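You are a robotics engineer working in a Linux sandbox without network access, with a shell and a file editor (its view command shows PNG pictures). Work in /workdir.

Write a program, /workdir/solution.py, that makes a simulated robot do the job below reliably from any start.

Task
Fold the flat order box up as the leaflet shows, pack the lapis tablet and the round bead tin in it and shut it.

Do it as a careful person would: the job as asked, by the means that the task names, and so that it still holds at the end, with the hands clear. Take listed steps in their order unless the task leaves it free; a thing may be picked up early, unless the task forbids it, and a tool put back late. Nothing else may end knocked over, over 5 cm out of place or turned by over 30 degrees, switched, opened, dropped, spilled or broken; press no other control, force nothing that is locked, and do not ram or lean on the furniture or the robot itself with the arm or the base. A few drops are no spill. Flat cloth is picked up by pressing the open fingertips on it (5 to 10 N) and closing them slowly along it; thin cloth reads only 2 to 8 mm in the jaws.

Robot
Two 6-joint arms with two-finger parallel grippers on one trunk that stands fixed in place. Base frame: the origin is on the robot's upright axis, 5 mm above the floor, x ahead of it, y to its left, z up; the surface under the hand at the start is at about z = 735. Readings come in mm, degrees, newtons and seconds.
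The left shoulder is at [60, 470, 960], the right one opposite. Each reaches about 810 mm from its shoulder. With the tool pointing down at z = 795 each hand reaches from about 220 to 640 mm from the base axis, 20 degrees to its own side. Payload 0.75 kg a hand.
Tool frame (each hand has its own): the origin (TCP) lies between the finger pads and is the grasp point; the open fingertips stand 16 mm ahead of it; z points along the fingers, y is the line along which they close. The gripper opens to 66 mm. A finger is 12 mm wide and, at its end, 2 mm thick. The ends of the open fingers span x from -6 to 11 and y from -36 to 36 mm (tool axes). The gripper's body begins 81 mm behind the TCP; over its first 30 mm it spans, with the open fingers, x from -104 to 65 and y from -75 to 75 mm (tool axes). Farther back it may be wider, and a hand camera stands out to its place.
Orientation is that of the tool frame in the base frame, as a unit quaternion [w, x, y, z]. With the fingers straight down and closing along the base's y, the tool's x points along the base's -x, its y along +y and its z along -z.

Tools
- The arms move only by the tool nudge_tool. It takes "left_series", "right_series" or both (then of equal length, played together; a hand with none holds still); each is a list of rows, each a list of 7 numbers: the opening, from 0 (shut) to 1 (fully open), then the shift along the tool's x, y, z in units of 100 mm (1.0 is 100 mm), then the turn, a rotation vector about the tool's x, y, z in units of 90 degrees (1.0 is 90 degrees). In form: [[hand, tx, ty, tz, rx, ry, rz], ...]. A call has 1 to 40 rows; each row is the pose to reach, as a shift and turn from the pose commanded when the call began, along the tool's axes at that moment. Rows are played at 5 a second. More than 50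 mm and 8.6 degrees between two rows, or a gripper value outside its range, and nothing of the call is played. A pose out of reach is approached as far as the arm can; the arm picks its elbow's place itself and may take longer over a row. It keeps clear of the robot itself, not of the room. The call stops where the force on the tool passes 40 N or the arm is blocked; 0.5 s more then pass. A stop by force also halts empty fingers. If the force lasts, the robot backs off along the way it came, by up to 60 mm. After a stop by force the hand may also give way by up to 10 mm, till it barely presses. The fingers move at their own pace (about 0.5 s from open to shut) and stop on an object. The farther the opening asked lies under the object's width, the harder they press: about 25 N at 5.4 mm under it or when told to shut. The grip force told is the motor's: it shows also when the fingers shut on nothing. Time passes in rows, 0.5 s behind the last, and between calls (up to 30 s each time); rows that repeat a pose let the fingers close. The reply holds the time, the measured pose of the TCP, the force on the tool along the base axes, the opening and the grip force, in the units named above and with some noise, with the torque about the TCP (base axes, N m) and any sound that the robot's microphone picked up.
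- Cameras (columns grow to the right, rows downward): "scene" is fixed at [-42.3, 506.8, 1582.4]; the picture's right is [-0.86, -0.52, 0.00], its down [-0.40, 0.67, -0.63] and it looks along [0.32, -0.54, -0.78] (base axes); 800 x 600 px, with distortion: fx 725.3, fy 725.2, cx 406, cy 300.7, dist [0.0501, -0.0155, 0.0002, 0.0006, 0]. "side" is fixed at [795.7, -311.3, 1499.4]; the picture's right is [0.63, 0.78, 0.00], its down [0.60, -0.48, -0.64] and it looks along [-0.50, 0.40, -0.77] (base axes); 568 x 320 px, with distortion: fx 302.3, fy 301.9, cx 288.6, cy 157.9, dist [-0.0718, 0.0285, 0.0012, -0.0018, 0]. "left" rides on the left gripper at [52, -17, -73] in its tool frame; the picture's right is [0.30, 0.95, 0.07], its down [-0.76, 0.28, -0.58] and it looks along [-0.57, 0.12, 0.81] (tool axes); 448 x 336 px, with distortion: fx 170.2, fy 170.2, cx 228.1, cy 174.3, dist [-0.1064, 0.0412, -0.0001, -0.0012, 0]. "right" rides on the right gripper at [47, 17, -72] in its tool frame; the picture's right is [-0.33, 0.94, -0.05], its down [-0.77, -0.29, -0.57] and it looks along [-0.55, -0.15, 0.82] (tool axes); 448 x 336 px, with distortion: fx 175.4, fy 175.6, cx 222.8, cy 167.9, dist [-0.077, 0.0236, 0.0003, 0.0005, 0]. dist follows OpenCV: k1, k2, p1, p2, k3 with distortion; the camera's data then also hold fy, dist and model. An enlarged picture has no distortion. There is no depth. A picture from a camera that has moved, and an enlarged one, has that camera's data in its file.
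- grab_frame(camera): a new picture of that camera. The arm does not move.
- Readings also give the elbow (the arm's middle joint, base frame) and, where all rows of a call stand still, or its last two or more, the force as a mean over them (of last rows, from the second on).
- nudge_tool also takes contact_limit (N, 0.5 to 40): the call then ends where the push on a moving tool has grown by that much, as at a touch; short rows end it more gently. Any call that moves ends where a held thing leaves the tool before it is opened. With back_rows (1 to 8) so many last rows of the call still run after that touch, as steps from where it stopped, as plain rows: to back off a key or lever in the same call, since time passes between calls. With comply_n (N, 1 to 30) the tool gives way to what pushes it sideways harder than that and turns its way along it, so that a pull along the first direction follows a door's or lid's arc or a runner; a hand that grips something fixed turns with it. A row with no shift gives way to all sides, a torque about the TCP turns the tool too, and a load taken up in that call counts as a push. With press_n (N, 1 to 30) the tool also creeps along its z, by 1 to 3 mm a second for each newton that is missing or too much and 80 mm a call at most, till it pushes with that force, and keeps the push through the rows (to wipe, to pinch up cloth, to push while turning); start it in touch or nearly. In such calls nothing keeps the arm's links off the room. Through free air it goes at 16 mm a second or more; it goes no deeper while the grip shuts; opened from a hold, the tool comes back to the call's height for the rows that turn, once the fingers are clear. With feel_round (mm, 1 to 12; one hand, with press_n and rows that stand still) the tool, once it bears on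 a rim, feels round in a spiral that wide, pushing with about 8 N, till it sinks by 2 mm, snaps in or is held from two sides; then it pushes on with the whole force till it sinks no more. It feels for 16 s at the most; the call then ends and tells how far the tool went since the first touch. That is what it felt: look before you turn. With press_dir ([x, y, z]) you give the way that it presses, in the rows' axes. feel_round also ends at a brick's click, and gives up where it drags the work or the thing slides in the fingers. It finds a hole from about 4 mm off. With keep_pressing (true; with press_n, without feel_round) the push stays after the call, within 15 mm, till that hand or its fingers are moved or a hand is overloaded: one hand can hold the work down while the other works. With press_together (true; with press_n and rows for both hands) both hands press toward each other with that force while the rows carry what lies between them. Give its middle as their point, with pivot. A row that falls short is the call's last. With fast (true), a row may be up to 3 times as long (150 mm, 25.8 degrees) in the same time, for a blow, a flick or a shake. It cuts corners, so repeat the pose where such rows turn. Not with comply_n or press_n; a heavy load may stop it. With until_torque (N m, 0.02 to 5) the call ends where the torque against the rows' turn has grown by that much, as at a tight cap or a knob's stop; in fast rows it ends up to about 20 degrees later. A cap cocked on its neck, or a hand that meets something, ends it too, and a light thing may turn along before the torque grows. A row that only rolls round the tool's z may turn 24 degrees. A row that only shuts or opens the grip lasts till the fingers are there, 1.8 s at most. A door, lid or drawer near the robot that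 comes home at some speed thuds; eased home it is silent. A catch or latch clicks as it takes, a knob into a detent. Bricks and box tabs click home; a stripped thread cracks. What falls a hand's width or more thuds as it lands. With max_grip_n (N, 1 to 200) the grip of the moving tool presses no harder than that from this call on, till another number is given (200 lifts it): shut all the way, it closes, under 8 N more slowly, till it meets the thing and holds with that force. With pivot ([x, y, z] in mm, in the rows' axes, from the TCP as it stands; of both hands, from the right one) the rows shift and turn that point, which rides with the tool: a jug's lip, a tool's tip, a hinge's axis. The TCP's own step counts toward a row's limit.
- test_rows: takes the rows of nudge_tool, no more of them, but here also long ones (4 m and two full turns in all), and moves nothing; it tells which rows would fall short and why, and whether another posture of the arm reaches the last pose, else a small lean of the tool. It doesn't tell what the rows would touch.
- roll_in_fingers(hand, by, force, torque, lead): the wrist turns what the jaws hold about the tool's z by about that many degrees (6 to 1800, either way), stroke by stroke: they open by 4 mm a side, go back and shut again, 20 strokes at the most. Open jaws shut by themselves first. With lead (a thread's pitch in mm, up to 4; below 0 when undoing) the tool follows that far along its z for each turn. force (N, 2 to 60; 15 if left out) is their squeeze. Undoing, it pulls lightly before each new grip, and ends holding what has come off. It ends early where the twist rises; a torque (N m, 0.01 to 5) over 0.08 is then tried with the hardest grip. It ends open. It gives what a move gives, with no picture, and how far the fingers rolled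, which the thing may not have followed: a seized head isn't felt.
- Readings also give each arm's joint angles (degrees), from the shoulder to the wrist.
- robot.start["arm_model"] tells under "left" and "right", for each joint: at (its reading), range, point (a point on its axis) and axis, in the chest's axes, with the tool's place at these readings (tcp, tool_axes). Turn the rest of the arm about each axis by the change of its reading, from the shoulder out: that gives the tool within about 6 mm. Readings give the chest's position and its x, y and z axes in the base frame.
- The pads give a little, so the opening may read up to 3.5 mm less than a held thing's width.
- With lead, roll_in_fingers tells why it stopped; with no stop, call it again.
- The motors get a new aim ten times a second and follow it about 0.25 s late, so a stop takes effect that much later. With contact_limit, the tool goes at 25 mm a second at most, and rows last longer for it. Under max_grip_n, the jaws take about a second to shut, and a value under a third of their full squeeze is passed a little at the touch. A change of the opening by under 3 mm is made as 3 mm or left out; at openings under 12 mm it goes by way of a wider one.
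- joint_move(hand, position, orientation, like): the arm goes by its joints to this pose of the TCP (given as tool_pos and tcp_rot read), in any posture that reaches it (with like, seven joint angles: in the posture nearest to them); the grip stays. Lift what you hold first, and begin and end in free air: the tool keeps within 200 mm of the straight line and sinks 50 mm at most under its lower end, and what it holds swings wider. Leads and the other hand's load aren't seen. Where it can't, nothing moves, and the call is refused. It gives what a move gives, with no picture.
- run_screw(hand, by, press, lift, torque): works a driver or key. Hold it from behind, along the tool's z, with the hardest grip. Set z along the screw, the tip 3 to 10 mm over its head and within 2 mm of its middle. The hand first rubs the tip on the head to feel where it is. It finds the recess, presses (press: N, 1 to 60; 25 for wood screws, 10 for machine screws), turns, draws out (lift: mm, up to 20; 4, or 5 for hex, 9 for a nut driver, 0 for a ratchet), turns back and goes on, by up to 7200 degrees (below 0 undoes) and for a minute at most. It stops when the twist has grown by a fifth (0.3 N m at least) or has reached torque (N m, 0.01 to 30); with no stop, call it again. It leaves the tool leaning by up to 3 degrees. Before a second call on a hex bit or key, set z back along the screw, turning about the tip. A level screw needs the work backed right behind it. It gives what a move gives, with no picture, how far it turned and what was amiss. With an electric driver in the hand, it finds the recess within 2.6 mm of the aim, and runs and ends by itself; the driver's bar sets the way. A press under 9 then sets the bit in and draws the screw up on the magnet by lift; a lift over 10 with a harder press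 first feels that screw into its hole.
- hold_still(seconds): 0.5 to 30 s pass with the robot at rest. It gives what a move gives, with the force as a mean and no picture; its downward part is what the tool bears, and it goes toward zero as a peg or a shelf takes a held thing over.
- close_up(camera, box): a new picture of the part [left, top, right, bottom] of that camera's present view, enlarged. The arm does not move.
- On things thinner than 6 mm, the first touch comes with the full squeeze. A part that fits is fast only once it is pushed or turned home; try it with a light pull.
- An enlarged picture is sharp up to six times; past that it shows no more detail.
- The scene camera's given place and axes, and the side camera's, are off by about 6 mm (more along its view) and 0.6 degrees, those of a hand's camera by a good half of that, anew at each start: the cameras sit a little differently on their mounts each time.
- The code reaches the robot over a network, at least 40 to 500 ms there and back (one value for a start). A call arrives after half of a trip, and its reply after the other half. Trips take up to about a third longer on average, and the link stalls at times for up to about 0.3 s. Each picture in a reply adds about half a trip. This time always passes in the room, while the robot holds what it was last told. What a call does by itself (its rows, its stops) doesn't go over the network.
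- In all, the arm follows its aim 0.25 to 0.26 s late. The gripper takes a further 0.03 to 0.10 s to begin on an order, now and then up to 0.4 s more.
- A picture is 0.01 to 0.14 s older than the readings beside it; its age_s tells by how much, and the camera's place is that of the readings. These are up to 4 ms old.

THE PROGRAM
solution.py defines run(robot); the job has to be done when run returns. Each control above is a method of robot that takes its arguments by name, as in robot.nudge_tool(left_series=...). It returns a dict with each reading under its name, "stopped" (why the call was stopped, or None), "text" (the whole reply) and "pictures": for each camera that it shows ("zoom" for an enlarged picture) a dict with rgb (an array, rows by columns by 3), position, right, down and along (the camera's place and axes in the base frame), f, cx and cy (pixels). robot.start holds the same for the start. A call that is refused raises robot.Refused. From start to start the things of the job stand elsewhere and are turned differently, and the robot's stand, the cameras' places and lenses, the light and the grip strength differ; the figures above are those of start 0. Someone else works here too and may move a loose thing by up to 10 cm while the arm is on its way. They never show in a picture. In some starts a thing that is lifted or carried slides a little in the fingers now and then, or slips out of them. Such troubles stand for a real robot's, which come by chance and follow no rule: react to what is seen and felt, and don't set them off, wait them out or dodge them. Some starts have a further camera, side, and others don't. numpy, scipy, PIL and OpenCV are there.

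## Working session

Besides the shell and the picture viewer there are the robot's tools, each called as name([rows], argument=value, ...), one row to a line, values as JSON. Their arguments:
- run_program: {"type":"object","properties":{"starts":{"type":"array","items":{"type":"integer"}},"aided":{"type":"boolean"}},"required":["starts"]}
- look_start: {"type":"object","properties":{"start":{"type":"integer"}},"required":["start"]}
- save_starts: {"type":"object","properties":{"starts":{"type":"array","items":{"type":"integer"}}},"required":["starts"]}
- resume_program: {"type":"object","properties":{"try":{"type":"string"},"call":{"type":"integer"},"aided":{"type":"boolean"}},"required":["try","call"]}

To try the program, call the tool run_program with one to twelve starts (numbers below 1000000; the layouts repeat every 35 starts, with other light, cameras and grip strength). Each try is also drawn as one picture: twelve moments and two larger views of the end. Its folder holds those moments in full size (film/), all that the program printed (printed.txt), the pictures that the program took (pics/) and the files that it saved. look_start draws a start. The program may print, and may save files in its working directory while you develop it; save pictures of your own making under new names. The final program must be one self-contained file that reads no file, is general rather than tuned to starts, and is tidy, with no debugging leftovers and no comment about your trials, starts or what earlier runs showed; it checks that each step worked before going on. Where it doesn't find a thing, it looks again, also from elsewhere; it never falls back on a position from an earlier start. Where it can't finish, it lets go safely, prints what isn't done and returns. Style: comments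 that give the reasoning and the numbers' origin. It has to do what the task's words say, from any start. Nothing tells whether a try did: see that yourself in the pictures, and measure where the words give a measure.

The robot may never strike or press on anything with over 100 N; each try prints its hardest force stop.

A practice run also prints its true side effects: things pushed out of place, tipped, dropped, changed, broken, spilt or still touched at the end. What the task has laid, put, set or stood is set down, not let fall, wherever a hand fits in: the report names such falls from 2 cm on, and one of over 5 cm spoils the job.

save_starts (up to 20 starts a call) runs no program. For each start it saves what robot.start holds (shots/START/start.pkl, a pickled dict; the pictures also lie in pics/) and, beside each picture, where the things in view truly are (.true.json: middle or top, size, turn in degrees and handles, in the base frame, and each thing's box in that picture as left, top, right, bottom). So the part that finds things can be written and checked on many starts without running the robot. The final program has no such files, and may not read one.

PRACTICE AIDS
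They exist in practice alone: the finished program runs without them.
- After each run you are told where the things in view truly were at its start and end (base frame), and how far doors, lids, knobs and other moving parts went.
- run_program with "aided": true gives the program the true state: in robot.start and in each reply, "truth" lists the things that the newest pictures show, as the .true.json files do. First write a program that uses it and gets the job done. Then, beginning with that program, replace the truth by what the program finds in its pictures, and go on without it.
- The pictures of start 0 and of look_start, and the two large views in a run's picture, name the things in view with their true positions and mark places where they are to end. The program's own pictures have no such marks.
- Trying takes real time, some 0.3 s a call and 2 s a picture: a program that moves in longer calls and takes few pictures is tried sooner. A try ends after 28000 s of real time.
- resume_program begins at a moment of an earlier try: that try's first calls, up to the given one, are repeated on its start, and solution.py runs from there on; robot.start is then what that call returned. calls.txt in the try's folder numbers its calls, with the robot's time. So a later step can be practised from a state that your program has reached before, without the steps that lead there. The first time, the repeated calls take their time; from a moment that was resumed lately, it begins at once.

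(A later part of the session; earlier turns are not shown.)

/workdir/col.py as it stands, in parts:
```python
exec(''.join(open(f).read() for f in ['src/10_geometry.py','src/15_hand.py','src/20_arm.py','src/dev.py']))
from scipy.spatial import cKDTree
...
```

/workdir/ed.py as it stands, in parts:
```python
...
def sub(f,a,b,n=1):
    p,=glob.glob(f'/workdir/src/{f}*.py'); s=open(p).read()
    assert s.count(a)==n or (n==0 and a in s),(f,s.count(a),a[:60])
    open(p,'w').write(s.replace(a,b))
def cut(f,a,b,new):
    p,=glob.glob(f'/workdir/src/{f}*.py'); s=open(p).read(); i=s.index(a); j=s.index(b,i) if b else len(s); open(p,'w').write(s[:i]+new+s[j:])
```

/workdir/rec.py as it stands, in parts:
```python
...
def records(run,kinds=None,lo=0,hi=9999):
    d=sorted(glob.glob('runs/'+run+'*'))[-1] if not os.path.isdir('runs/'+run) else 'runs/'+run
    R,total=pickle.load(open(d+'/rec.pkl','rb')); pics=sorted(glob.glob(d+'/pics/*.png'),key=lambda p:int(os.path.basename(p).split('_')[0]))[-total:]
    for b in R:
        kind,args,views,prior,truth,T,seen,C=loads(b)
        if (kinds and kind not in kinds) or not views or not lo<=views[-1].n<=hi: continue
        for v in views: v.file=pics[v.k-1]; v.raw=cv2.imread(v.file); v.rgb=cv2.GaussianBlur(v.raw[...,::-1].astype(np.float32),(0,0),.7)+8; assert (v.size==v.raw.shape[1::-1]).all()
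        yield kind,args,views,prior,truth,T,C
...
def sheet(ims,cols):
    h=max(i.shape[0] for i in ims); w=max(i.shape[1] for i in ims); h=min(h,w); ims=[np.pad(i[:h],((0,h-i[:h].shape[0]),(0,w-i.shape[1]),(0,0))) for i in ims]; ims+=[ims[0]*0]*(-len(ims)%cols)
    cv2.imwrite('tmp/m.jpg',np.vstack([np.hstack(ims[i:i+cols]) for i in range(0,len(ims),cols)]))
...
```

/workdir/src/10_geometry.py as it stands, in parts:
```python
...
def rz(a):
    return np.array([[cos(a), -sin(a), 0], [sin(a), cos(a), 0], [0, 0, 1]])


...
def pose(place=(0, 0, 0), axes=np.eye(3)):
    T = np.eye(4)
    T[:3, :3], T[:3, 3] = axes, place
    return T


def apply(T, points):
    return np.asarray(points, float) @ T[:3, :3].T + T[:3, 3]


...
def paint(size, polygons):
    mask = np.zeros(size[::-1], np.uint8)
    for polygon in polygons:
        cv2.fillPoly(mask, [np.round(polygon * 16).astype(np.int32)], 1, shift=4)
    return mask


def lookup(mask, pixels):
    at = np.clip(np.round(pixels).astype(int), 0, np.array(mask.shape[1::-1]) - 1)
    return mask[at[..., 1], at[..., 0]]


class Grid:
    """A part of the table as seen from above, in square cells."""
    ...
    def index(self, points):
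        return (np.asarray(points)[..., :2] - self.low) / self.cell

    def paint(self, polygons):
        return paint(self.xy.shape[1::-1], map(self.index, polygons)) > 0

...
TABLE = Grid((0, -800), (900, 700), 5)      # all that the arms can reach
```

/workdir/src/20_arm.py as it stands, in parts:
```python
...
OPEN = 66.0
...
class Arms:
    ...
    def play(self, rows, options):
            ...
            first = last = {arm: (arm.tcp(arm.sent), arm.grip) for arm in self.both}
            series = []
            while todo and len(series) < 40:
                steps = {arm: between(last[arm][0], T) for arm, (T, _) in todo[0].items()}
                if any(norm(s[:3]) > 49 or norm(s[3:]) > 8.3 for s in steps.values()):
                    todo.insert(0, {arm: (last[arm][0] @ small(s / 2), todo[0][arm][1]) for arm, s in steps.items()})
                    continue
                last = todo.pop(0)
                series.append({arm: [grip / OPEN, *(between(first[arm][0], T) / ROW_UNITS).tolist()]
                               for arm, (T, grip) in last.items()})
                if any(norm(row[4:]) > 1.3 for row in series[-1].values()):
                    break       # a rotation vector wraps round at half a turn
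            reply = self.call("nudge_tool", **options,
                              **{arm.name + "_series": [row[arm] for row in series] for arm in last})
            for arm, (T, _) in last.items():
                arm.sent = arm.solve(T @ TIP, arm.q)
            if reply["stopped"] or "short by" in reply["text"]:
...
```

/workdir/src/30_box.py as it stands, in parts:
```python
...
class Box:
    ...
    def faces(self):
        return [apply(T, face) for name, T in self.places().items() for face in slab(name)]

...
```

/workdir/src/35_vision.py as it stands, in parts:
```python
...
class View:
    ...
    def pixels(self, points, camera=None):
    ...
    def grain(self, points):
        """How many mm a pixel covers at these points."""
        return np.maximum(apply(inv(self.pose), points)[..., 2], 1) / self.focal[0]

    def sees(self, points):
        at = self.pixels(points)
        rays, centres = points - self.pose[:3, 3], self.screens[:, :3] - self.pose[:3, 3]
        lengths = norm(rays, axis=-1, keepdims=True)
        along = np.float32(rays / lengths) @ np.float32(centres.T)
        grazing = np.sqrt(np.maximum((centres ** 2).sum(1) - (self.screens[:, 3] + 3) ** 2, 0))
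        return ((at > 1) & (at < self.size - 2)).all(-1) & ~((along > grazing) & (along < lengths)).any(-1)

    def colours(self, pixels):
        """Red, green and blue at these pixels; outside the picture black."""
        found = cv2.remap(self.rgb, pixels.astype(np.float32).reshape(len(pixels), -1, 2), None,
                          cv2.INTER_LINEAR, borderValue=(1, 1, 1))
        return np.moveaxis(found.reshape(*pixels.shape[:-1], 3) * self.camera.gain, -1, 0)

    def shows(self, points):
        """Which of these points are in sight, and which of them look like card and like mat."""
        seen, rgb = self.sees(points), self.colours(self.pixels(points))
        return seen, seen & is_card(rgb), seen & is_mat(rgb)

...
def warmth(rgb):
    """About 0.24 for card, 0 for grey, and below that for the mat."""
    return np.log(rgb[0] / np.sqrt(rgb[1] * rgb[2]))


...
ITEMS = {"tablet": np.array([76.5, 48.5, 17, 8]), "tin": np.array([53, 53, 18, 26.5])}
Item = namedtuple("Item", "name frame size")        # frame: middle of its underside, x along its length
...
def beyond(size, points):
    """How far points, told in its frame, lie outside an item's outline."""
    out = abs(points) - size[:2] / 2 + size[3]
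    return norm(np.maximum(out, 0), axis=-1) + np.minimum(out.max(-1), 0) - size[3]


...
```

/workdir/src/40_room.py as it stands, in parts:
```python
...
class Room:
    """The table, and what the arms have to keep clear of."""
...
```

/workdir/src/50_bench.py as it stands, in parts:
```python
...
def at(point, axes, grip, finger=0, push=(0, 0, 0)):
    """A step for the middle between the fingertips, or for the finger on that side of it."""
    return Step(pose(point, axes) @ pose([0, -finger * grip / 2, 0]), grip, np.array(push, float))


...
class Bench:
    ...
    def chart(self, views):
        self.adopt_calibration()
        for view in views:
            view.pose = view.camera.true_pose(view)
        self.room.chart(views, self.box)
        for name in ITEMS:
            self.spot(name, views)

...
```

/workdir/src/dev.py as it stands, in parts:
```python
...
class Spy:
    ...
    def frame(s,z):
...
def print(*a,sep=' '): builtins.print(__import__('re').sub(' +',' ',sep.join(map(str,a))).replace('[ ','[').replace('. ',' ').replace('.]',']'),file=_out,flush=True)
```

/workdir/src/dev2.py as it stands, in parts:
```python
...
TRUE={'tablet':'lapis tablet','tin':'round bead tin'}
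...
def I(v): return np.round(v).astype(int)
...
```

```bash
cd /workdir && cat src/70_job.py src/dev.py src/dev2.py t5.py rec.py
```

```text
# ---------------------------------------------------------------- the job

ROOMY, ENOUGH = 11, 6       # mm to spare: asked of a new place, and of one where the box already is


def leaflet(bench):
    """The steps in the leaflet's order. Each crease is overbent so that it springs back to where
    it is needed: sides, ears and flap to about square, the wings only half way."""
    return [Fold(bench, "far side", None, -20, [(-15, -10)], 138, 9, 84),
            Fold(bench, "near side", Ear.home, -20, [(15, -10), (5, -10)], 138, 9, 84, -9),
            Ear(bench, -1, "back", 10), Ear(bench, 1, "back", 10),
            Ear(bench, -1, "front", 14), Ear(bench, 1, "front", 14),
            Front(bench), Back(bench),
            Fold(bench, "far wing", Back.home, -205, [(-30, -190), (-30, -175)], 100, 0, 52),
            Fold(bench, "near wing", Back.home, -205, [(30, -190), (30, -175)], 100, 0, 52),
            Fold(bench, "flap", Back.home, 0, [(0, -150)], 143, 5, 86),
            Pack(bench), Shut(bench)]


class Job:
    """Takes the box through the leaflet's steps, each at a place where the hands have room for it."""

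    def __init__(self, bench):
        self.bench, self.todo, self.places = bench, leaflet(bench), {}

    def room_for(self, work, box, least):
        """Room to spare for a step with the box there, and the choices of ways; None if it is
        no more than `least`."""
        room = self.bench.room
        feet = apply(box.frame, [[x, y, 0] for x, y in [*product((-60, 60), (-60, 60)), *work.footing]])
        margin, choices = min(room.footing(feet).min(), room.from_leaflet(box.edges()).min()), []
        for scene in work.scenes(box) if margin > least else []:
            choices.append(self.bench.choose(box, scene, least))
            if not choices[-1]:
                return None
        return (min([margin] + [choice.margin for choice in choices]), choices) if choices else None

    def place_for(self, work, box):
        """The place nearest to its home where a step has room, and to which the box can be brought."""
        turn = heading(box.frame[:, 0])
        home = np.array(work.home or [*box.frame[:2, 3], turn])
        shifts = np.array(list(product(range(-135, 136, 15), range(-400, 401, 20), range(-30, 31, 10) if work.home else [0])))
        clear = min(5, self.bench.room.from_leaflet(box.edges()).min() - 5)
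        least, best = -6, None
        for x, y, turn in home + shifts[np.argsort(norm(shifts * [1, 1, 2.5], axis=1))[:700]]:
            there = box.put(pose([x, y, box.frame[2, 3]], rz(turn)))
            found = self.room_for(work, there, least)
            if found and self.bench.room.from_leaflet(box.swept(there.frame)).min() > clear:
                least, best = found[0] + 1, there
                if least > ROOMY:
                    break
        if not best:
            raise Trouble(f"there is no room on the table for the {work.name}")
        return best

    def plan(self):
        """Give each step its place. Tells how far each cell of the table is from all that is used."""
        box, used = self.bench.box, False
        for work in self.todo:
            before = box
            if not self.room_for(work, box, ROOMY if work.home else ENOUGH):
                box = self.place_for(work, box)
            self.places[work] = box.frame
            hands = np.vstack([body for choice in self.room_for(work, box, -6)[1] for body in choice.bodies])
            low = hands[hands[:, 2] - hands[:, 3] < box.frame[2, 3] + 22, :3]
            used = used | TABLE.hull(before.swept(box.frame)) | TABLE.hull(np.vstack([box.edges(), low]))
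            box = box.folded(work.result)
        return TABLE.distance(used)

    def clear_away(self, name, spare):
        """If an item lies where the box will be worked on, put it aside."""
        bench, room = self.bench, self.bench.room
        item = bench.items[name] or bench.seek(name)
        radius = norm(item.size[:2] / 2 - item.size[3]) + item.size[3]
        if lookup(spare, TABLE.index(item.frame[:3, 3])) > radius + 25:
            return
        merit = np.min([spare, room.to_edge + 25, room.to_leaflet - 20, bench.from_items(TABLE.xy, name)], 0)
        merit = np.minimum(merit, radius + 35) - norm(TABLE.xy - [400, 320], axis=-1) / 25
        for xy in TABLE.xy[::2, ::2].reshape(-1, 2)[np.argsort(-merit[::2, ::2], axis=None)]:
            if norm(xy - bench.left.shoulder[:2]) < 600:
                places = [pose([*xy, room.table], rz(turn)) for turn in (0, 30, -30, 60, -60, 90, -90)]
                if bench.grasp(item._replace(frame=places[4]), places)[0] > ROOMY:
                    return bench.carry(name, places)
        raise Trouble(f"there is no room to put the {name} aside")

    def bring(self, work):
        """Move the box, if the step has no room where it is."""
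        bench = self.bench
        first = bench.box.frame
        for _ in range(6):
            if self.room_for(work, bench.box, ENOUGH) or norm(between(bench.box.frame, self.places[work])) < 6:
                break
            (bench.shift if work.home else bench.slide)(self.places[work])
        if not work.home and norm(between(first, bench.box.frame)) > 60:
            bench.calibration.lies.append(bench.box.frame)
            if bench.calibrate():
                bench.adopt_calibration()

    def let_go(self):
        bench = self.bench
        for arm in bench.arms.both:
            if 0 < arm.width < 20 and arm.grip < arm.width - 1:
                bench.grip(arm, 30)
        bench.park(*sorted(bench.arms.both, key=lambda arm: arm.push.any()))
        bench.expect({"floor": 0})

    def finish(self, work):
        """Do a step until it is seen to be done. Before each new try, stand back and look again."""
        for work.tries in range(5):
            try:
                if work.tries:
                    self.let_go()
                    if work.check(*self.bench.arms.both):
                        return
                self.bring(work)
                work.do()
                if work.check(work.arm):
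                    return self.let_go()
            except Trouble as trouble:
                print(f"{work.name}: {trouble}")
        raise Trouble(f"the {work.name} does not come right")

    def do(self):
        self.bench.survey()
        spare = self.plan()
        for name in reversed(ITEMS):
            self.clear_away(name, spare)
        self.bench.park(self.bench.left)
        while self.todo:
            self.finish(self.todo[0])
            self.todo.pop(0)


def run(robot):
    job = Job(Bench(robot))
    try:
        job.do()
    except (Trouble, robot.Refused) as trouble:
        print(f"Stopped: {trouble}. Not done: {', '.join(work.name for work in job.todo)}.")
        with suppress(Trouble, robot.Refused):
            job.let_go()
import pickle
np.set_printoptions(precision=1,suppress=True,linewidth=220)
SHORT={'right side':'Rs','left side':'Ls','right front ear':'Rf','left front ear':'Lf','right back ear':'Rb','left back ear':'Lb','front wall':'F','wall top':'T','inner wall':'I','back wall':'Bk','lid':'Lid','right lid wing':'Rw','left lid wing':'Lw','lid flap':'Fl'}
class Spy:
    """dev wrapper: logs all calls"""
    def __init__(s,robot):
        s.r=robot; s.start=robot.start; s.Refused=robot.Refused; s.log=[]; s.n=0; s.T={n:{'now':0} for n in SHORT.values()}; s.seen=set(); s.eat('start',{},robot.start)
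    def eat(s,name,k,r):
        d={a:b for a,b in r.items() if a!='pictures'}; d['pics']={c:{a:b for a,b in p.items() if a!='rgb'} for c,p in r.get('pictures',{}).items()}
        d['call']=name; d['n']=s.n; s.log.append(d); s.t=r.get('time_s',getattr(s,'t',0))
        if r.get('truth'):
            for t in r['truth']:
                n=t['name'].replace('flat order box','').strip() or 'B'; n=SHORT.get(n,n); s.T[n]=t; s.seen.add(n)
        odd=[l for l in r.get('text','').split('\n') if l and not l.startswith(('stops so','time_s','left_','right_','chest','left joints','right joints'))]
        if odd and name not in('grab_frame','close_up'): print('  #',s.n,'|'.join(odd)[:130])
    def __getattr__(s,name):
        def f(**k):
            r=getattr(s.r,name)(**k); s.n+=1; s.eat(name,k,r); return r
        return f
    def save(s): pickle.dump(s.log,open('log.pkl','wb'))
    def state(s):
        if 'B' not in s.T: return ''
        b=s.T['B']; return f"B{[int(v) for v in b['centre']]} {wrap(b['yaw']-180):.0f} t{b.get('tilt',0):.0f} "+' '.join(f"{n}{s.T[n]['now']:.0f}" for n in SHORT.values() if n in s.seen and abs(s.T[n]['now'])>.6)
    def zoom(s,p,size=400,cam='scene'):
        c=s.cams[cam]; q=np.asarray(p)-c['position']; z=q@c['along']; u=c['f']*q@c['right']/z+c['cx']; v=c['f']*q@c['down']/z+c['cy']; w=size/2*c['f']/z; H,W=c['shape']
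        return s.close_up(camera=cam,box=[int(max(0,u-w)),int(max(0,v-w*.75)),int(min(W,u+w)),int(min(H,v+w*.75))])
    def frame(s,z):
        P=[];Q=[]
        for n,k,p in(('B','centre',(0,0)),('Rs','pivot',(-81.5,0)),('Ls','pivot',(81.5,0)),('F','pivot',(0,76.5)),('Bk','pivot',(0,-76.7)),('T','pivot',(0,124.6)),('Lid','pivot',(0,-124.7)),('Fl','pivot',(0,-267.9))):
            if n not in s.seen: continue
            if n=='T': p=(0,76.5+48.1*cos(s.T['F']['now']))
            if n=='Lid': p=(0,-76.7-48*cos(s.T['Bk']['now']))
            if n=='Fl': p=(0,-76.7-48*cos(s.T['Bk']['now'])-143.2*cos(s.T['Bk']['now']+s.T['Lid']['now']))
            P.append(complex(*p)); Q.append(complex(*s.T[n][k][:2]))
        P=np.array(P);Q=np.array(Q); w=((Q-Q.mean())*np.conj(P-P.mean())).sum(); w/=abs(w); c=Q.mean()-w*P.mean()
        return pose([c.real,c.imag,z],rz(np.degrees(np.angle(w))))
def cams_of(start): return {n:{**{k:v for k,v in c.items() if k!='rgb'},'shape':c['rgb'].shape[:2]} for n,c in start['pictures'].items()}

import builtins
_out=open('out.txt','w')
def print(*a,sep=' '): builtins.print(__import__('re').sub(' +',' ',sep.join(map(str,a))).replace('[ ','[').replace('. ',' ').replace('.]',']'),file=_out,flush=True)
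import sys,traceback,io,zlib,base64,time
LONG={n.replace('right','near').replace('left','far').replace('lid wing','wing').replace('lid flap','flap'):k for n,k in SHORT.items()}
TRUE={'tablet':'lapis tablet','tin':'round bead tin'}
G=globals(); CFG=dict(fix=1,film=(),until=None,state=None,tries=3,extra=None)
class Pk(pickle.Pickler):
    def persistent_id(s,o):
        if isinstance(o,Spy): return 'robot'
        if getattr(o,'__name__','')=='g': return 'none'
        if isinstance(o,type) and G.get(o.__name__) is o: return o.__name__
        if isinstance(o,np.ndarray) and o.ndim==3 and o.shape[0]>20 and o.shape[2]==3: return 'none'
def dumps(o): f=io.BytesIO(); Pk(f).dump(o); return zlib.compress(f.getvalue())
def loads(b,robot=None):
    u=pickle.Unpickler(io.BytesIO(zlib.decompress(b))); u.persistent_load=lambda k:robot if k=='robot' else G.get(k); return u.load()
def I(v): return np.round(v).astype(int)
class Dev:
    def __init__(s,robot):
        s.r=r=Spy(robot); s.rec=[]; s.C=np.eye(4); s.aided='truth' in robot.start or CFG['state']; s.old={}; s.errs=[]
        dv=Eyes.develop
        def develop(e,name,p): v=dv(e,name,p); v.n=r.n; v.k=sum(len(e['pics']) for e in r.log[1:]); s.views.append(v); return v
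        Eyes.develop=develop; s.views=[]
        if CFG['state']:
            b,places,s.C,r.T,r.n,r.cams=loads(base64.b64decode(CFG['state']),r); b.__dict__={k:v for k,v in b.__dict__.items() if v is not None}; j=Job(b); places=places[:-2]+places[-1:] if CFG.get('drop') else places; j.todo=j.todo[-len(places):]; j.places=dict(zip(j.todo,places))
        else: j=Job(Bench(r)); r.cams=cams_of(r.start)
        s.j=j; s.b=b=j.bench
        def wrap_(o,name,after,before=None):
            f=getattr(o,name)
            def g(*a,**k):
                k0=len(s.views); prior=b.box
                if before: before(*a)
                try: res=f(*a,**k)
                except Trouble as e:
                    if name!='look' or not(s.aided and CFG['fix']): s.rec.append(dumps((name,(),s.views[k0:],prior,None,dict(r.T),r.seen,s.C))) if name=='look' else 0; raise
                    print('LOOK FAILED'); res=None
                if name in('look','measure','spot_near'): s.rec.append(dumps((name,[x for x in a if not isinstance(x,Arm)]+list(k.values()),s.views[k0:],prior,s.truth() if s.aided else None,dict(r.T),r.seen,s.C)))
                out=after(res,*a)
                if name!='survey': del s.views[k0:]
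                return res if out is None else out
            setattr(o,name,g)
        def look(res,*a):
            if not s.aided: return
            t=s.truth(); e=between(t.frame,b.box.frame)[[0,1,5]]; s.errs.append(max(norm(e[:2]),abs(e[2])*2))
            if s.errs[-1]>5:
                print(r.n,'look err',e)
                if CFG['fix'] and s.errs[-1]>7: b.know(b.box.put(t.frame))
            bad={n:v for n,v in t.angles.items() if n!='floor' and LONG[n] in r.seen and abs(v-b.box.angles[n])>22}
            if bad:
                s.note+=' !'+','.join(f'{LONG[n]}{b.box.angles[n]:.0f}/{v:.0f}' for n,v in bad.items())
                if CFG['fix']>1: b.expect(bad)
        def measure(res,folds,*a):
            if not s.aided: s.note+=' m'+','.join(f'{v:.0f}' for v in res); return
            t=[s.truth().angles[n] for n in folds]; s.note+=' m'+','.join(f'{v:.0f}/{w:.0f}' for v,w in zip(res,t))
            if len(t)==1 and abs(res[0]-t[0])>8 and CFG['fix']: b.expect(dict(zip(folds,t))); return t
        def spot(res,name,*a):
            if s.aided and TRUE[name] in r.T: t=r.T[TRUE[name]]; s.note+=f" {name[:3]}{I(res.frame[:2,3]-apply(s.C,t['centre'])[:2])}"+(f"{wrap(2*(heading(res.frame[:,0])-t['yaw']))/2:.0f}" if name=='tablet' else '') if res else f' no {name}'
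        def adopt(res):
            if s.aided: T=r.frame(b.room.table); s.C=b.box.frame@inv(T); s.note+=f" cal{I(between(T,b.box.frame)[[0,1,5]])}z{b.room.table-r.T['B']['foot_top_z'][0]:.0f}"
        def cal(res): C=b.calibration; s.note+=f" {res}"+''.join(str(min(9,int(abs(C.misses(x)).max())))+('f' if x.lie is None else '') for x in C.sightings)
        def chart(res,views): s.rec.append(dumps(('chart',(),views,b.box,None,dict(r.T),r.seen,s.C)))
        def moved(res,frame): s.note+=f' to{I(b.box.frame[:2,3])}{heading(b.box.frame[:,0]):.0f}'
        def stroke(res,strokes,*a):
            if r.n>CFG.get('stop',1e9): raise KeyboardInterrupt
            if j.todo[0].name in CFG['film']: r.seen=set(); r.zoom(apply(b.box.frame,CFG.get('focus',(0,0,30))),CFG.get('size',380),CFG.get('cam','scene')); r.grab_frame(camera='side' if 'side' in r.cams else 'left'); t=s.truth(); print(' ',r.n,s.changes(),I(between(b.box.frame,t.frame)[[0,1,5]]),*[f"|{a.name[0]}{(inv(t.frame)@a.tip@pose([0,CFG.get('finger',0)*a.width/2,0]))[:3,3].round(CFG.get('dec',0))} e{I(b.box.frame[:3,:3].T@(a.tip-a.goal)[:3,3])} w{a.width:.0f} F{I(a.force)}" for a in strokes])
        def fresh(*a): r.seen=set()
        s.note=''
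        wrap_(b,'look',look,fresh); wrap_(b,'measure',measure); wrap_(b,'spot',spot); wrap_(b,'spot_near',lambda *a:None); wrap_(b,'adopt_calibration',adopt,fresh); wrap_(b,'calibrate',cal); wrap_(b,'chart',chart)
        wrap_(b,'slide',moved); wrap_(b,'shift',moved); wrap_(b,'together',stroke); wrap_(b,'draw_near',lambda *a:setattr(s,'note',s.note+' rake'))
        if CFG.get('split'):
            tg=b.together
            def g(st,speed=60,rest=0):
                n=max(map(len,st.values())); k=CFG['split']
                for i in range(0,n,k): tg({a:x[i:i+k] for a,x in st.items()},speed,rest*(i+k>=n))
            b.together=g
        wrap_(b,'survey',lambda res:s.line('survey'))
        def save(w):
            if s.note: s.line('-')
            if w.name==CFG['until']: raise KeyboardInterrupt
            b.arms.call('hold_still',seconds=.5)
            open(f"st_{w.name.replace(' ','_')}_{r.n}.b64",'wb').write(base64.b64encode(dumps((b,[j.places[x] for x in j.todo],s.C,r.T,r.n,r.cams))))
        wrap_(j,'finish',lambda *a:None,save)
        for w in j.todo: wrap_(w,'check',lambda res,*a,w=w:s.line(LONG.get(w.name,w.name)+('' if res else ' FAILED')))
    def truth(s): return Box(s.C@s.r.frame(s.b.room.table),{'floor':0,**{n:s.r.T[k]['now'] for n,k in LONG.items()}})
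    def changes(s):
        if not s.aided: return ''
        a={k:s.r.T[k]['now'] for k in LONG.values()}; o=' '.join(f'{k}{v:.0f}' for k,v in a.items() if abs(v-s.old.get(k,0))>CFG.get('eps',2.5)); s.old.update({k:v for k,v in a.items() if abs(v-s.old.get(k,0))>CFG.get('eps',2.5)}); return o
    def line(s,t): print(s.r.n,t+':',s.changes(),s.note,f'e{max(s.errs):.0f}' if s.errs and max(s.errs)>2.5 else ''); s.note=''; s.errs=[]
def run(robot):
    d=Dev(robot); j=d.j
    try:
        if CFG['extra']: CFG['extra'](d,j,d.b)
        elif CFG['state']:
            while j.todo: j.finish(j.todo[0]); j.todo.pop(0)
        else: j.do()
    except KeyboardInterrupt: pass
    except Trouble as e: d.line('TROUBLE '+str(e))
    except Exception: d.line('EXC'); print(*[l for l in traceback.format_exc().split('\n') if '^^' not in l and 'res=f' not in l and 'in g' not in l][-7:],sep='\n')
    finally: print('end',round(d.r.t),'s cpu',round(time.process_time())); d.r.save(); pickle.dump((d.rec,sum(len(e['pics']) for e in d.r.log[1:])),open('rec.pkl','wb'))
from rec import *
import inspect
src=open('src/35_vision.py').read(); src=src[src.index('def find_item'):].replace('1.2, None','0, None').replace('return found','return found,best,solid'); exec(src.replace('def find_item','def fi'))
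def go(run,lo,hi,show=None):
  ims=[]; B=loads(base64.b64decode(open(glob.glob(f'runs/{run}/*.b64')[0]).read()))[0]
  for k,a,V,p,t,T,C in records(run,['spot_near'],lo,hi):
    name,place=a; area=Grid(place-80,place+80,1.5); it,sc,solid=fi(V,name,area,p,lookup(B.room.to_edge,TABLE.index(area.xy))<12,np.ones(area.xy.shape[:2],bool) if 0 else norm(area.xy-T[TRUE['tin' if name=='tablet' else 'tablet']]['centre'][:2],axis=-1)>42)
    e=it.frame[:2,3]-apply(C,T[TRUE[name]]['centre'])[:2]; print(V[-1].n,name[:3],f'{sc:.2f}',I(e),end='; ')
    if show and V[-1].n in show: ims+=[draw(v,[],300) for v in V]+[cv2.resize(np.dstack([np.uint8(solid*127+127)]*3),(300,300))]
  print()
  if ims: sheet(ims,4)
if __name__=='__main__': go(sys.argv[1],int(sys.argv[2]),int(sys.argv[3]),eval(sys.argv[4]) if len(sys.argv)>4 else None)
# offline access to the look records of a run
import glob,pickle,sys,os
os.chdir('/workdir')
exec(''.join(open(f).read() for f in sorted(glob.glob('src/[1-9]*.py')))+open('src/dev.py').read().split('import builtins')[0]+open('src/dev2.py').read())
def records(run,kinds=None,lo=0,hi=9999):
    d=sorted(glob.glob('runs/'+run+'*'))[-1] if not os.path.isdir('runs/'+run) else 'runs/'+run
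    R,total=pickle.load(open(d+'/rec.pkl','rb')); pics=sorted(glob.glob(d+'/pics/*.png'),key=lambda p:int(os.path.basename(p).split('_')[0]))[-total:]
    for b in R:
        kind,args,views,prior,truth,T,seen,C=loads(b)
        if (kinds and kind not in kinds) or not views or not lo<=views[-1].n<=hi: continue
        for v in views: v.file=pics[v.k-1]; v.raw=cv2.imread(v.file); v.rgb=cv2.GaussianBlur(v.raw[...,::-1].astype(np.float32),(0,0),.7)+8; assert (v.size==v.raw.shape[1::-1]).all()
        yield kind,args,views,prior,truth,T,C
def draw(v,boxes,w=480):
    k=w/v.size[0]; im=cv2.resize(v.raw,None,fx=k,fy=k,interpolation=cv2.INTER_AREA if k<1 else cv2.INTER_CUBIC)
    for b,c in zip(boxes,((0,0,255),(0,255,0),(255,0,0))):
        for f in b.faces()[1::2]: cv2.polylines(im,[np.int32((v.pixels(np.vstack([np.linspace(p,q,6) for p,q in zip(f,np.roll(f,-1,0))]))+.5)*k*16-8)],True,c,1,cv2.LINE_AA,4)
    cv2.putText(im,str(v.n),(3,15),0,.5,(0,255,255),1); return im
def sheet(ims,cols):
    h=max(i.shape[0] for i in ims); w=max(i.shape[1] for i in ims); h=min(h,w); ims=[np.pad(i[:h],((0,h-i[:h].shape[0]),(0,w-i.shape[1]),(0,0))) for i in ims]; ims+=[ims[0]*0]*(-len(ims)%cols)
    cv2.imwrite('tmp/m.jpg',np.vstack([np.hstack(ims[i:i+cols]) for i in range(0,len(ims),cols)]))
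if __name__=='__main__':
    a=sys.argv; sheet([draw(v,[t or p] if len(a)>6 else [],int(a[5])) for k,_,V,p,t,*_ in records(a[1],None,int(a[2]),int(a[3])) for v in V],int(a[4]))
```

```bash
cd /workdir && export OMP_NUM_THREADS=1 OPENBLAS_NUM_THREADS=1 && cat ed.py && python3 - <<'E'
from ed import *
sub('src/20_arm.py',"[grip / OPEN, *(between","[min(grip / OPEN, 1), *(between")
E
grep -n "grip / OPEN" src/20_arm.py; for r in 065_start0 065_start2 065_start14 065_start17 065_start8 062_start13; do echo $r; python3 t5.py $r 0 9999; done
```

```text
import glob
def sub(f,a,b,n=1):
    p,=glob.glob(f'/workdir/src/{f}*.py'); s=open(p).read()
    assert s.count(a)==n or (n==0 and a in s),(f,s.count(a),a[:60])
    open(p,'w').write(s.replace(a,b))
def cut(f,a,b,new):
    p,=glob.glob(f'/workdir/src/{f}*.py'); s=open(p).read(); i=s.index(a); j=s.index(b,i) if b else len(s); open(p,'w').write(s[:i]+new+s[j:])
218:                series.append({arm: [grip / OPEN, *(between(first[arm][0], T) / ROW_UNITS).tolist()]
065_start0
565 tab 1.71 [-1  0]; 578 tab 1.63 [0 1]; 584 tin 1.75 [0 0]; 599 tin 0.87 [-2  3]; 620 tab 1.24 [ 1 -1]; 640 tab 1.25 [ 1 -1]; 660 tab 1.24 [ 1 -1]; 680 tab 1.27 [ 1 -1]; 
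065_start2
44 tin 1.78 [0 1]; 57 tin 1.79 [0 2]; 61 tab 1.72 [1 0]; 76 tab 1.66 [0 1]; 662 tab 1.63 [-2  2]; 677 tab 1.25 [1 3]; 683 tin 1.87 [0 2]; 697 tin 1.06 [0 3]; 718 tab 0.80 [ 2 -1]; 
065_start14
45 tab 1.53 [-2  0]; 62 tab 1.61 [-2 -1]; 712 tab 1.59 [-1 -1]; 729 tab 1.22 [1 1]; 735 tin 0.91 [ 1 -2]; 745 tin 1.43 [ 1 -1]; 758 tin 0.34 [1 2]; 779 tab 0.88 [2 0]; 
065_start17
45 tin 1.54 [1 4]; 62 tin 1.58 [0 3]; 66 tab 1.47 [1 3]; 73 tab 1.75 [ 0 -1]; 77 tab 1.48 [1 3]; 93 tab 1.54 [0 4]; 614 tab 1.68 [1 2]; 633 tab 1.42 [1 1]; 639 tin 1.64 [0 2]; 655 tin 0.78 [ 34 -11]; 676 tab 1.25 [1 0]; 696 tab 1.25 [1 0]; 716 tab 1.25 [1 0]; 736 tab 1.24 [1 0]; 
065_start8
51 tin 1.55 [4 5]; 68 tin 1.78 [1 4]; 72 tab 1.75 [3 4]; 88 tab 1.85 [2 6]; 872 tab 1.80 [1 2]; 888 tab 1.75 [-1  1]; 893 tin 1.81 [0 0]; 908 tin 1.65 [0 1]; 911 tab 1.57 [1 1]; 914 tin 1.66 [0 1]; 
062_start13
46 tin 1.57 [0 0]; 61 tin 1.64 [-1  1]; 65 tab 1.79 [0 0]; 78 tab 1.78 [-2  2]; 588 tab 1.83 [-1  1]; 605 tab 1.74 [-1  1]; 611 tin 1.59 [-1  2]; 628 tin 1.44 [-2  2]; 631 tab 1.53 [-1  1]; 634 tin 1.47 [-2  2]; Traceback (most recent call last):
  File "<stdin>", line 2, in <module>
  File "/workdir/ed.py", line 3, in sub
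    p,=glob.glob(f'/workdir/src/{f}*.py'); s=open(p).read()
    ^^
ValueError: not enough values to unpack (expected 1, got 0)
```

```bash
cd /workdir && export OMP_NUM_THREADS=1 OPENBLAS_NUM_THREADS=1 && python3 - <<'E'
from ed import *
sub('20',"[grip / OPEN, *(between","[min(grip / OPEN, 1), *(between")
E
python3 t5.py 065_start14 729 758 "set([729,735,758])"
```

```text
729 tab 1.22 [1 1]; 735 tin 0.91 [ 1 -2]; 745 tin 1.43 [ 1 -1]; 758 tin 0.34 [1 2]; 
```

View /workdir/tmp/m.jpg

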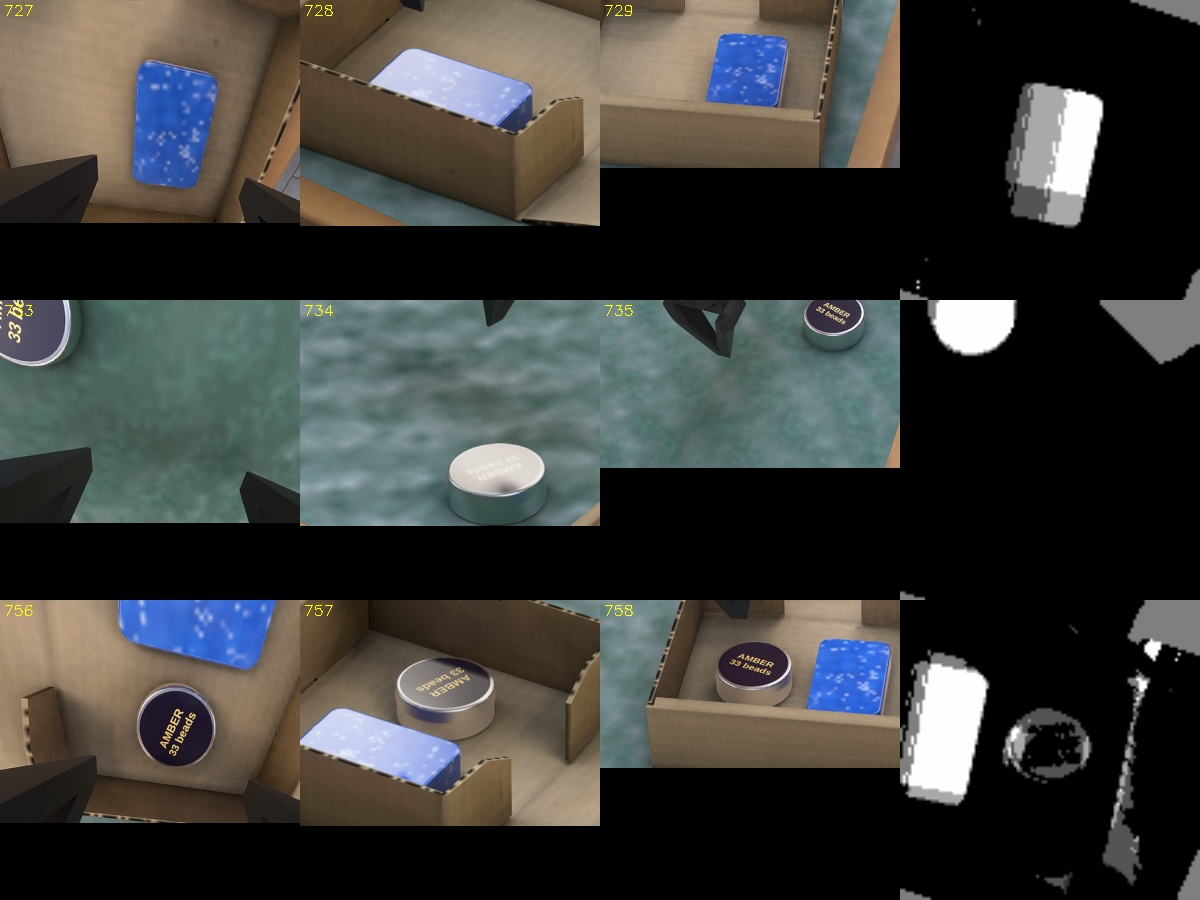

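```bash
cd /workdir && export OMP_NUM_THREADS=1 OPENBLAS_NUM_THREADS=1 && cat > t6.py <<'E'
from rec import *
for run in '065_start0 065_start2 065_start14 065_start17 065_start8 062_start13'.split():
  last=None
  for k,a,V,p,t,T,C in records(run,['spot_near']):
    if a[0]=='tin': last=(V,T,C,p)
  V,T,C,p=last; c=apply(C,T[TRUE['tin']]['centre']); c[2]=p.frame[2,3]+21
  g=Grid(c-40,c+40,1.5); r=norm(g.xy-c[:2],axis=-1)
  print(run,end=' ')
  for v in V:
    rgb=v.colours(v.pixels(g.at(c[2]))); w=warmth(rgb); print(v.camera.name,I(100*np.percentile(w[r<23],(20,50,80))),I(np.median(rgb[0][r<23])),I(100*np.percentile(w[(r>32)&(r<38)],(20,50))),I(np.median(rgb[0][(r>32)&(r<38)])),end=' | ')
  print()
for k,a,V,p,t,T,C in records('065_start1',['chart']):
  pass
c=np.array(T[TRUE['tin']]['centre']); print(c)
ims=[]
for v in V:
  u=v.pixels(apply(C,c)).astype(int); 
  if v.sees(c): im=np.pad(v.raw,((60,60),(60,60),(0,0)))[u[1]:u[1]+120,u[0]:u[0]+120]; ims.append(cv2.resize(im,(240,240)))
sheet(ims,4)
E
python3 t6.py; cat runs/065_start1/out.txt | cut -c1-300
```

```text
065_start0 left [-13  -5  14] 47 [14 21] 77 | scene [-11  -2   0] 80 [-6 -1] 76 | side [-19  -6   5] 45 [13 19] 69 | 
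065_start2 left [-2  1 17] 47 [29 33] 77 | scene [-3 -2 -1] 61 [-3 -2] 61 | side [-1  1  5] 61 [-2  9] 67 | 
065_start14 left [ 0  2 11] 39 [22 24] 120 | scene [11 12 15] 141 [23 26] 100 | side [16 20 26] 56 [21 24] 126 | 
065_start17 left [-4 -2 15] 35 [18 20] 72 | scene [-2  0  5] 48 [16 20] 57 | side [-5 -1  8] 33 [19 22] 69 | 
065_start8 left [ 0  2 21] 39 [22 24] 110 | scene [-3  0  7] 62 [-1 25] 79 | side [0 1 1] 75 [1 3] 76 | 
062_start13 left [-9 -6  7] 42 [21 24] 112 | scene [4 5 5] 59 [4 5] 59 | side [-6 -4 17] 35 [19 26] 129 | 
[342. 140. 746.]
46 survey: cal[2 1 0]z-3 tab[-2 1]0 no tin True0f0f012011111 cal[3 2 1]z-0 tab[0 1]0 no tin 
61 TROUBLE the tin is not to be found: no tin no tin no tin 
end 119 s cpu 28
```

View /workdir/tmp/m.jpg

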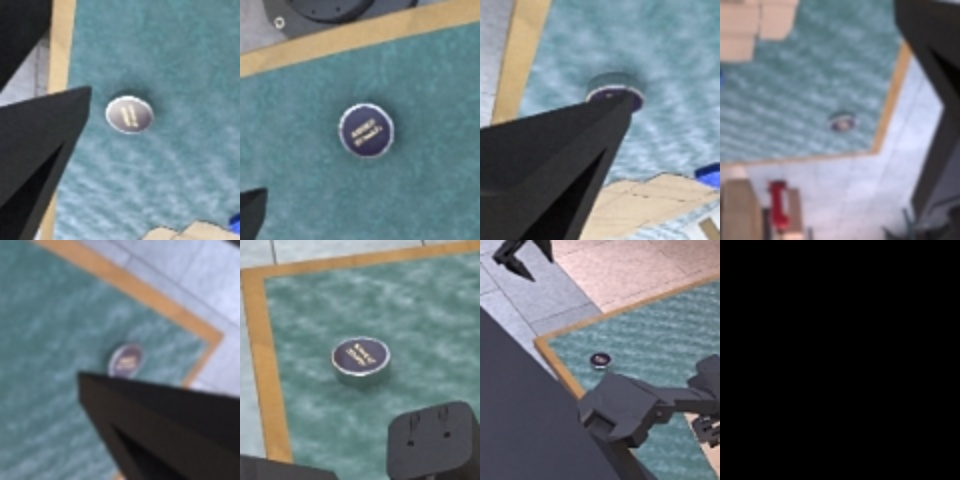

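```bash
cd /workdir && export OMP_NUM_THREADS=1 OPENBLAS_NUM_THREADS=1 && cat > t7.py <<'E'
from t5 import *
ims=[]
for run in sys.argv[1:]:
  for k,a,V,p,t,T,C in records(run,['chart']): pass
  R=Room(); R.table=p.frame[2,3]; R.chart(V,p)
  area=Grid((150, -450), (750, 550), 2.5)
  te,tl=(lookup(c,TABLE.index(area.xy)) for c in (R.to_edge,R.to_leaflet))
  print(run,end=' ')
  for name in ITEMS:
    c=apply(C,T[TRUE[name]]['centre']); o=apply(C,T[TRUE['tin' if name=='tablet' else 'tablet']]['centre'])
    al=(te>-5)&(tl>10)&(norm(area.xy-o[:2],axis=-1)>42)
    it,sc,solid=fi(V,name,area,p,te<12,al); i2,s2,_=fi(V,name,area,p,te<12,al&(norm(area.xy-c[:2],axis=-1)>42))
    print(name,f'{sc:.2f}',I(it.frame[:2,3]-c[:2]),f'next {s2:.2f}',int(lookup(R.to_edge,TABLE.index(c))),int(lookup(R.to_leaflet,TABLE.index(c))),end='; ')
  print()
  ims.append(np.dstack([np.uint8(solid*127+127),np.uint8(te>-5)*120,np.uint8(tl<10)*200]))
sheet(ims,6)
E
python3 t7.py 065_start1 065_start0 065_start2 065_start14 065_start17 065_start8
```

```text
065_start1 tablet 1.22 [0 1] next 0.31 317 111; tin 1.10 [0 3] next 0.20 77 364; 
065_start0 tablet 1.61 [0 2] next 0.74 176 275; tin 1.60 [-1 -2] next 0.78 172 277; 
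065_start2 tablet 1.66 [0 2] next 0.51 77 421; tin 1.48 [-1  0] next 0.44 197 318; 
065_start14 tablet 1.58 [0 3] next 0.45 67 369; tin 1.53 [1 1] next 0.31 122 407; 
065_start17 tablet 1.45 [-1  3] next 0.64 248 154; tin 1.40 [0 0] next 0.40 172 268; 
065_start8 tablet 1.69 [-1  2] next 0.65 280 177; tin 1.50 [ 3 -1] next 0.69 275 137; 
```

View /workdir/tmp/m.jpg

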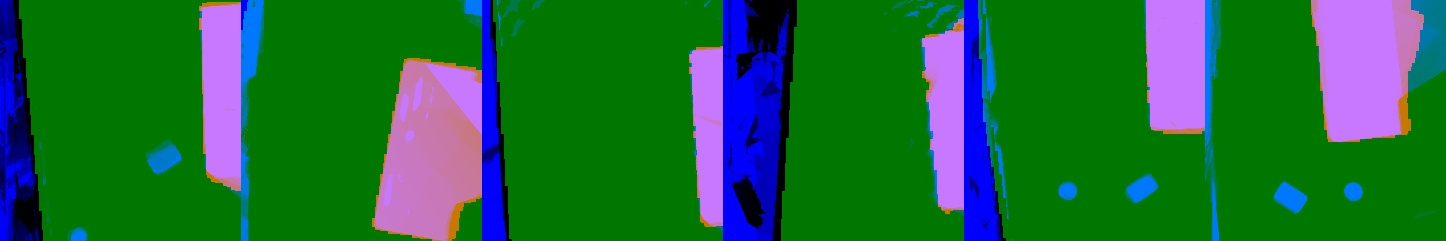

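```bash
cd /workdir && export OMP_NUM_THREADS=1 OPENBLAS_NUM_THREADS=1 && python3 - <<'E'
from ed import *
cut('35','def find_item',None,'''def bare(view, points, box, border):
    """Which of these level points are in sight, and which of them show the mat, its wooden border
    or the box. The tin's lid can take on the hue of card, but then it is paler or much darker."""
    def covered(faces):
        return lookup(cv2.dilate(paint(view.size, map(view.pixels, faces)), None, iterations=2), pixels) > 0

    pixels, level = view.pixels(points), points[0, 0, 2]
    seen, wood, mat = view.shows(points)
    seen &= ~covered(np.maximum(face, [-np.inf, -np.inf, level]) for face in box.faces() if face[:, 2].max() > level)
    rgb = view.colours(pixels)
    card = seen & covered(box.faces()) & (warmth(rgb) > .05)
    if card.any():
        card &= (rgb[0] > .55 * np.median(rgb[0][card])) & (warmth(rgb) > .6 * np.median(warmth(rgb)[card]))
    return seen, seen & (mat | wood & border | card)


def find_item(views, name, area, box, border, allowed):
    """The place in this grid where an item's shape is not bare and its surroundings are, which
    scores up to 2; None if there is no such place."""
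    base, looks, ground = box.frame[2, 3], 1e-9, 0
    # The tin's side mirrors the mat, so only its lid tells. Sharper views count for more.
    for view, height in product(views, (17, 12 if name == "tin" else 4)):
        points = area.at(base + height)
        seen, empty = bare(view, points, box, border)
        weight = np.maximum(view.grain(points), 1) ** -2
        looks, ground = looks + seen * weight, ground + empty * weight
    solid = np.float32(np.clip(1 - 4 * ground / looks, -1, 1) * (looks > 1e-9))
    reach = area.cell * round(60 / area.cell)
    near, best, found = Grid((-reach, -reach), (reach, reach), area.cell), .85, None
    for scale, turn in product((.88, .94, 1, 1.06), [0] if name == "tin" else range(0, 180, 4)):
        size = ITEMS[name] * scale
        outside = beyond(size, near.xy @ rz(turn)[:2, :2])
        inner, outer = (outside < 0) * np.exp(outside / 8), (outside > 0) * np.exp(-outside / 5)
        score = cv2.filter2D(solid, -1, inner / inner.sum() - outer / outer.sum(), borderType=cv2.BORDER_CONSTANT)
        score *= allowed
        if score.max() > best:
            best = score.max()
            found = Item(name, pose([*area.xy.reshape(-1, 2)[score.argmax()], base], rz(turn)), size)
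    return found

''')
E
sed -i "s/'1.2, None'/'.85, None'/" t5.py
for r in 065_start0 065_start2 065_start14 065_start17 065_start8 062_start13; do echo $r; python3 t5.py $r 0 9999; done; python3 t7.py 065_start1 065_start0 065_start2 065_start14 065_start17 065_start8
```

```text
065_start0
565 tab 1.71 [-1  0]; 578 tab 1.70 [1 1]; 584 tin 1.75 [0 0]; 599 tin 1.21 [-2  2]; 620 tab 1.57 [1 0]; 640 tab 1.57 [1 0]; 660 tab 1.58 [1 0]; 680 tab 1.58 [1 0]; 
065_start2
44 tin 1.78 [0 1]; 57 tin 1.79 [0 2]; 61 tab 1.71 [1 0]; 76 tab 1.65 [0 1]; 662 tab 1.63 [1 2]; 677 tab 1.60 [1 2]; 683 tin 1.87 [0 2]; 697 tin 1.25 [2 3]; 718 tab 1.46 [1 0]; 
065_start14
45 tab 1.52 [-2  0]; 62 tab 1.59 [-2 -1]; 712 tab 1.58 [-1 -1]; 729 tab 1.68 [-1  3]; 735 tin 1.03 [1 1]; 745 tin 1.71 [1 1]; 758 tin 1.09 [1 0]; 779 tab 1.54 [1 0]; 
065_start17
45 tin 1.77 [1 3]; 62 tin 1.68 [0 2]; 66 tab 1.49 [1 3]; 73 tab 1.71 [ 0 -1]; 77 tab 1.47 [1 3]; 93 tab 1.53 [0 4]; 614 tab 1.62 [1 2]; 633 tab 1.62 [0 0]; 639 tin 1.69 [0 2]; 655 tin 1.18 [-1  3]; 676 tab 1.65 [1 0]; 696 tab 1.65 [1 0]; 716 tab 1.65 [1 0]; 736 tab 1.64 [1 0]; 
065_start8
51 tin 1.65 [2 3]; 68 tin 1.78 [1 4]; 72 tab 1.78 [3 4]; 88 tab 1.86 [2 6]; 872 tab 1.82 [0 2]; 888 tab 1.72 [1 0]; 893 tin 1.81 [0 0]; 908 tin 1.68 [2 1]; 911 tab 1.63 [1 1]; 914 tin 1.67 [2 1]; 
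062_start13
46 tin 1.72 [-2  2]; 61 tin 1.73 [-2  2]; 65 tab 1.80 [0 0]; 78 tab 1.70 [-2  2]; 588 tab 1.74 [-1  1]; 605 tab 1.67 [-1  1]; 611 tin 1.73 [-1  2]; 628 tin 1.47 [-2  2]; 631 tab 1.44 [-1  1]; 634 tin 1.48 [-2  2]; 
065_start1 tablet 1.27 [0 1] next 0.33 317 111; tin 1.19 [3 3] next 0.20 77 364; 
065_start0 tablet 1.60 [0 2] next 0.75 176 275; tin 1.60 [-1 -2] next 0.82 172 277; 
065_start2 tablet 1.64 [0 2] next 0.52 77 421; tin 1.48 [-1  0] next 0.44 197 318; 
065_start14 tablet 1.56 [0 3] next 0.46 67 369; tin 1.63 [-1  1] next 0.32 122 407; 
065_start17 tablet 1.43 [-1  3] next 0.59 248 154; tin 1.49 [0 0] next 0.40 172 268; 
065_start8 tablet 1.71 [-1  2] next 0.80 280 177; tin 1.64 [ 3 -1] next 0.73 275 137; 
```

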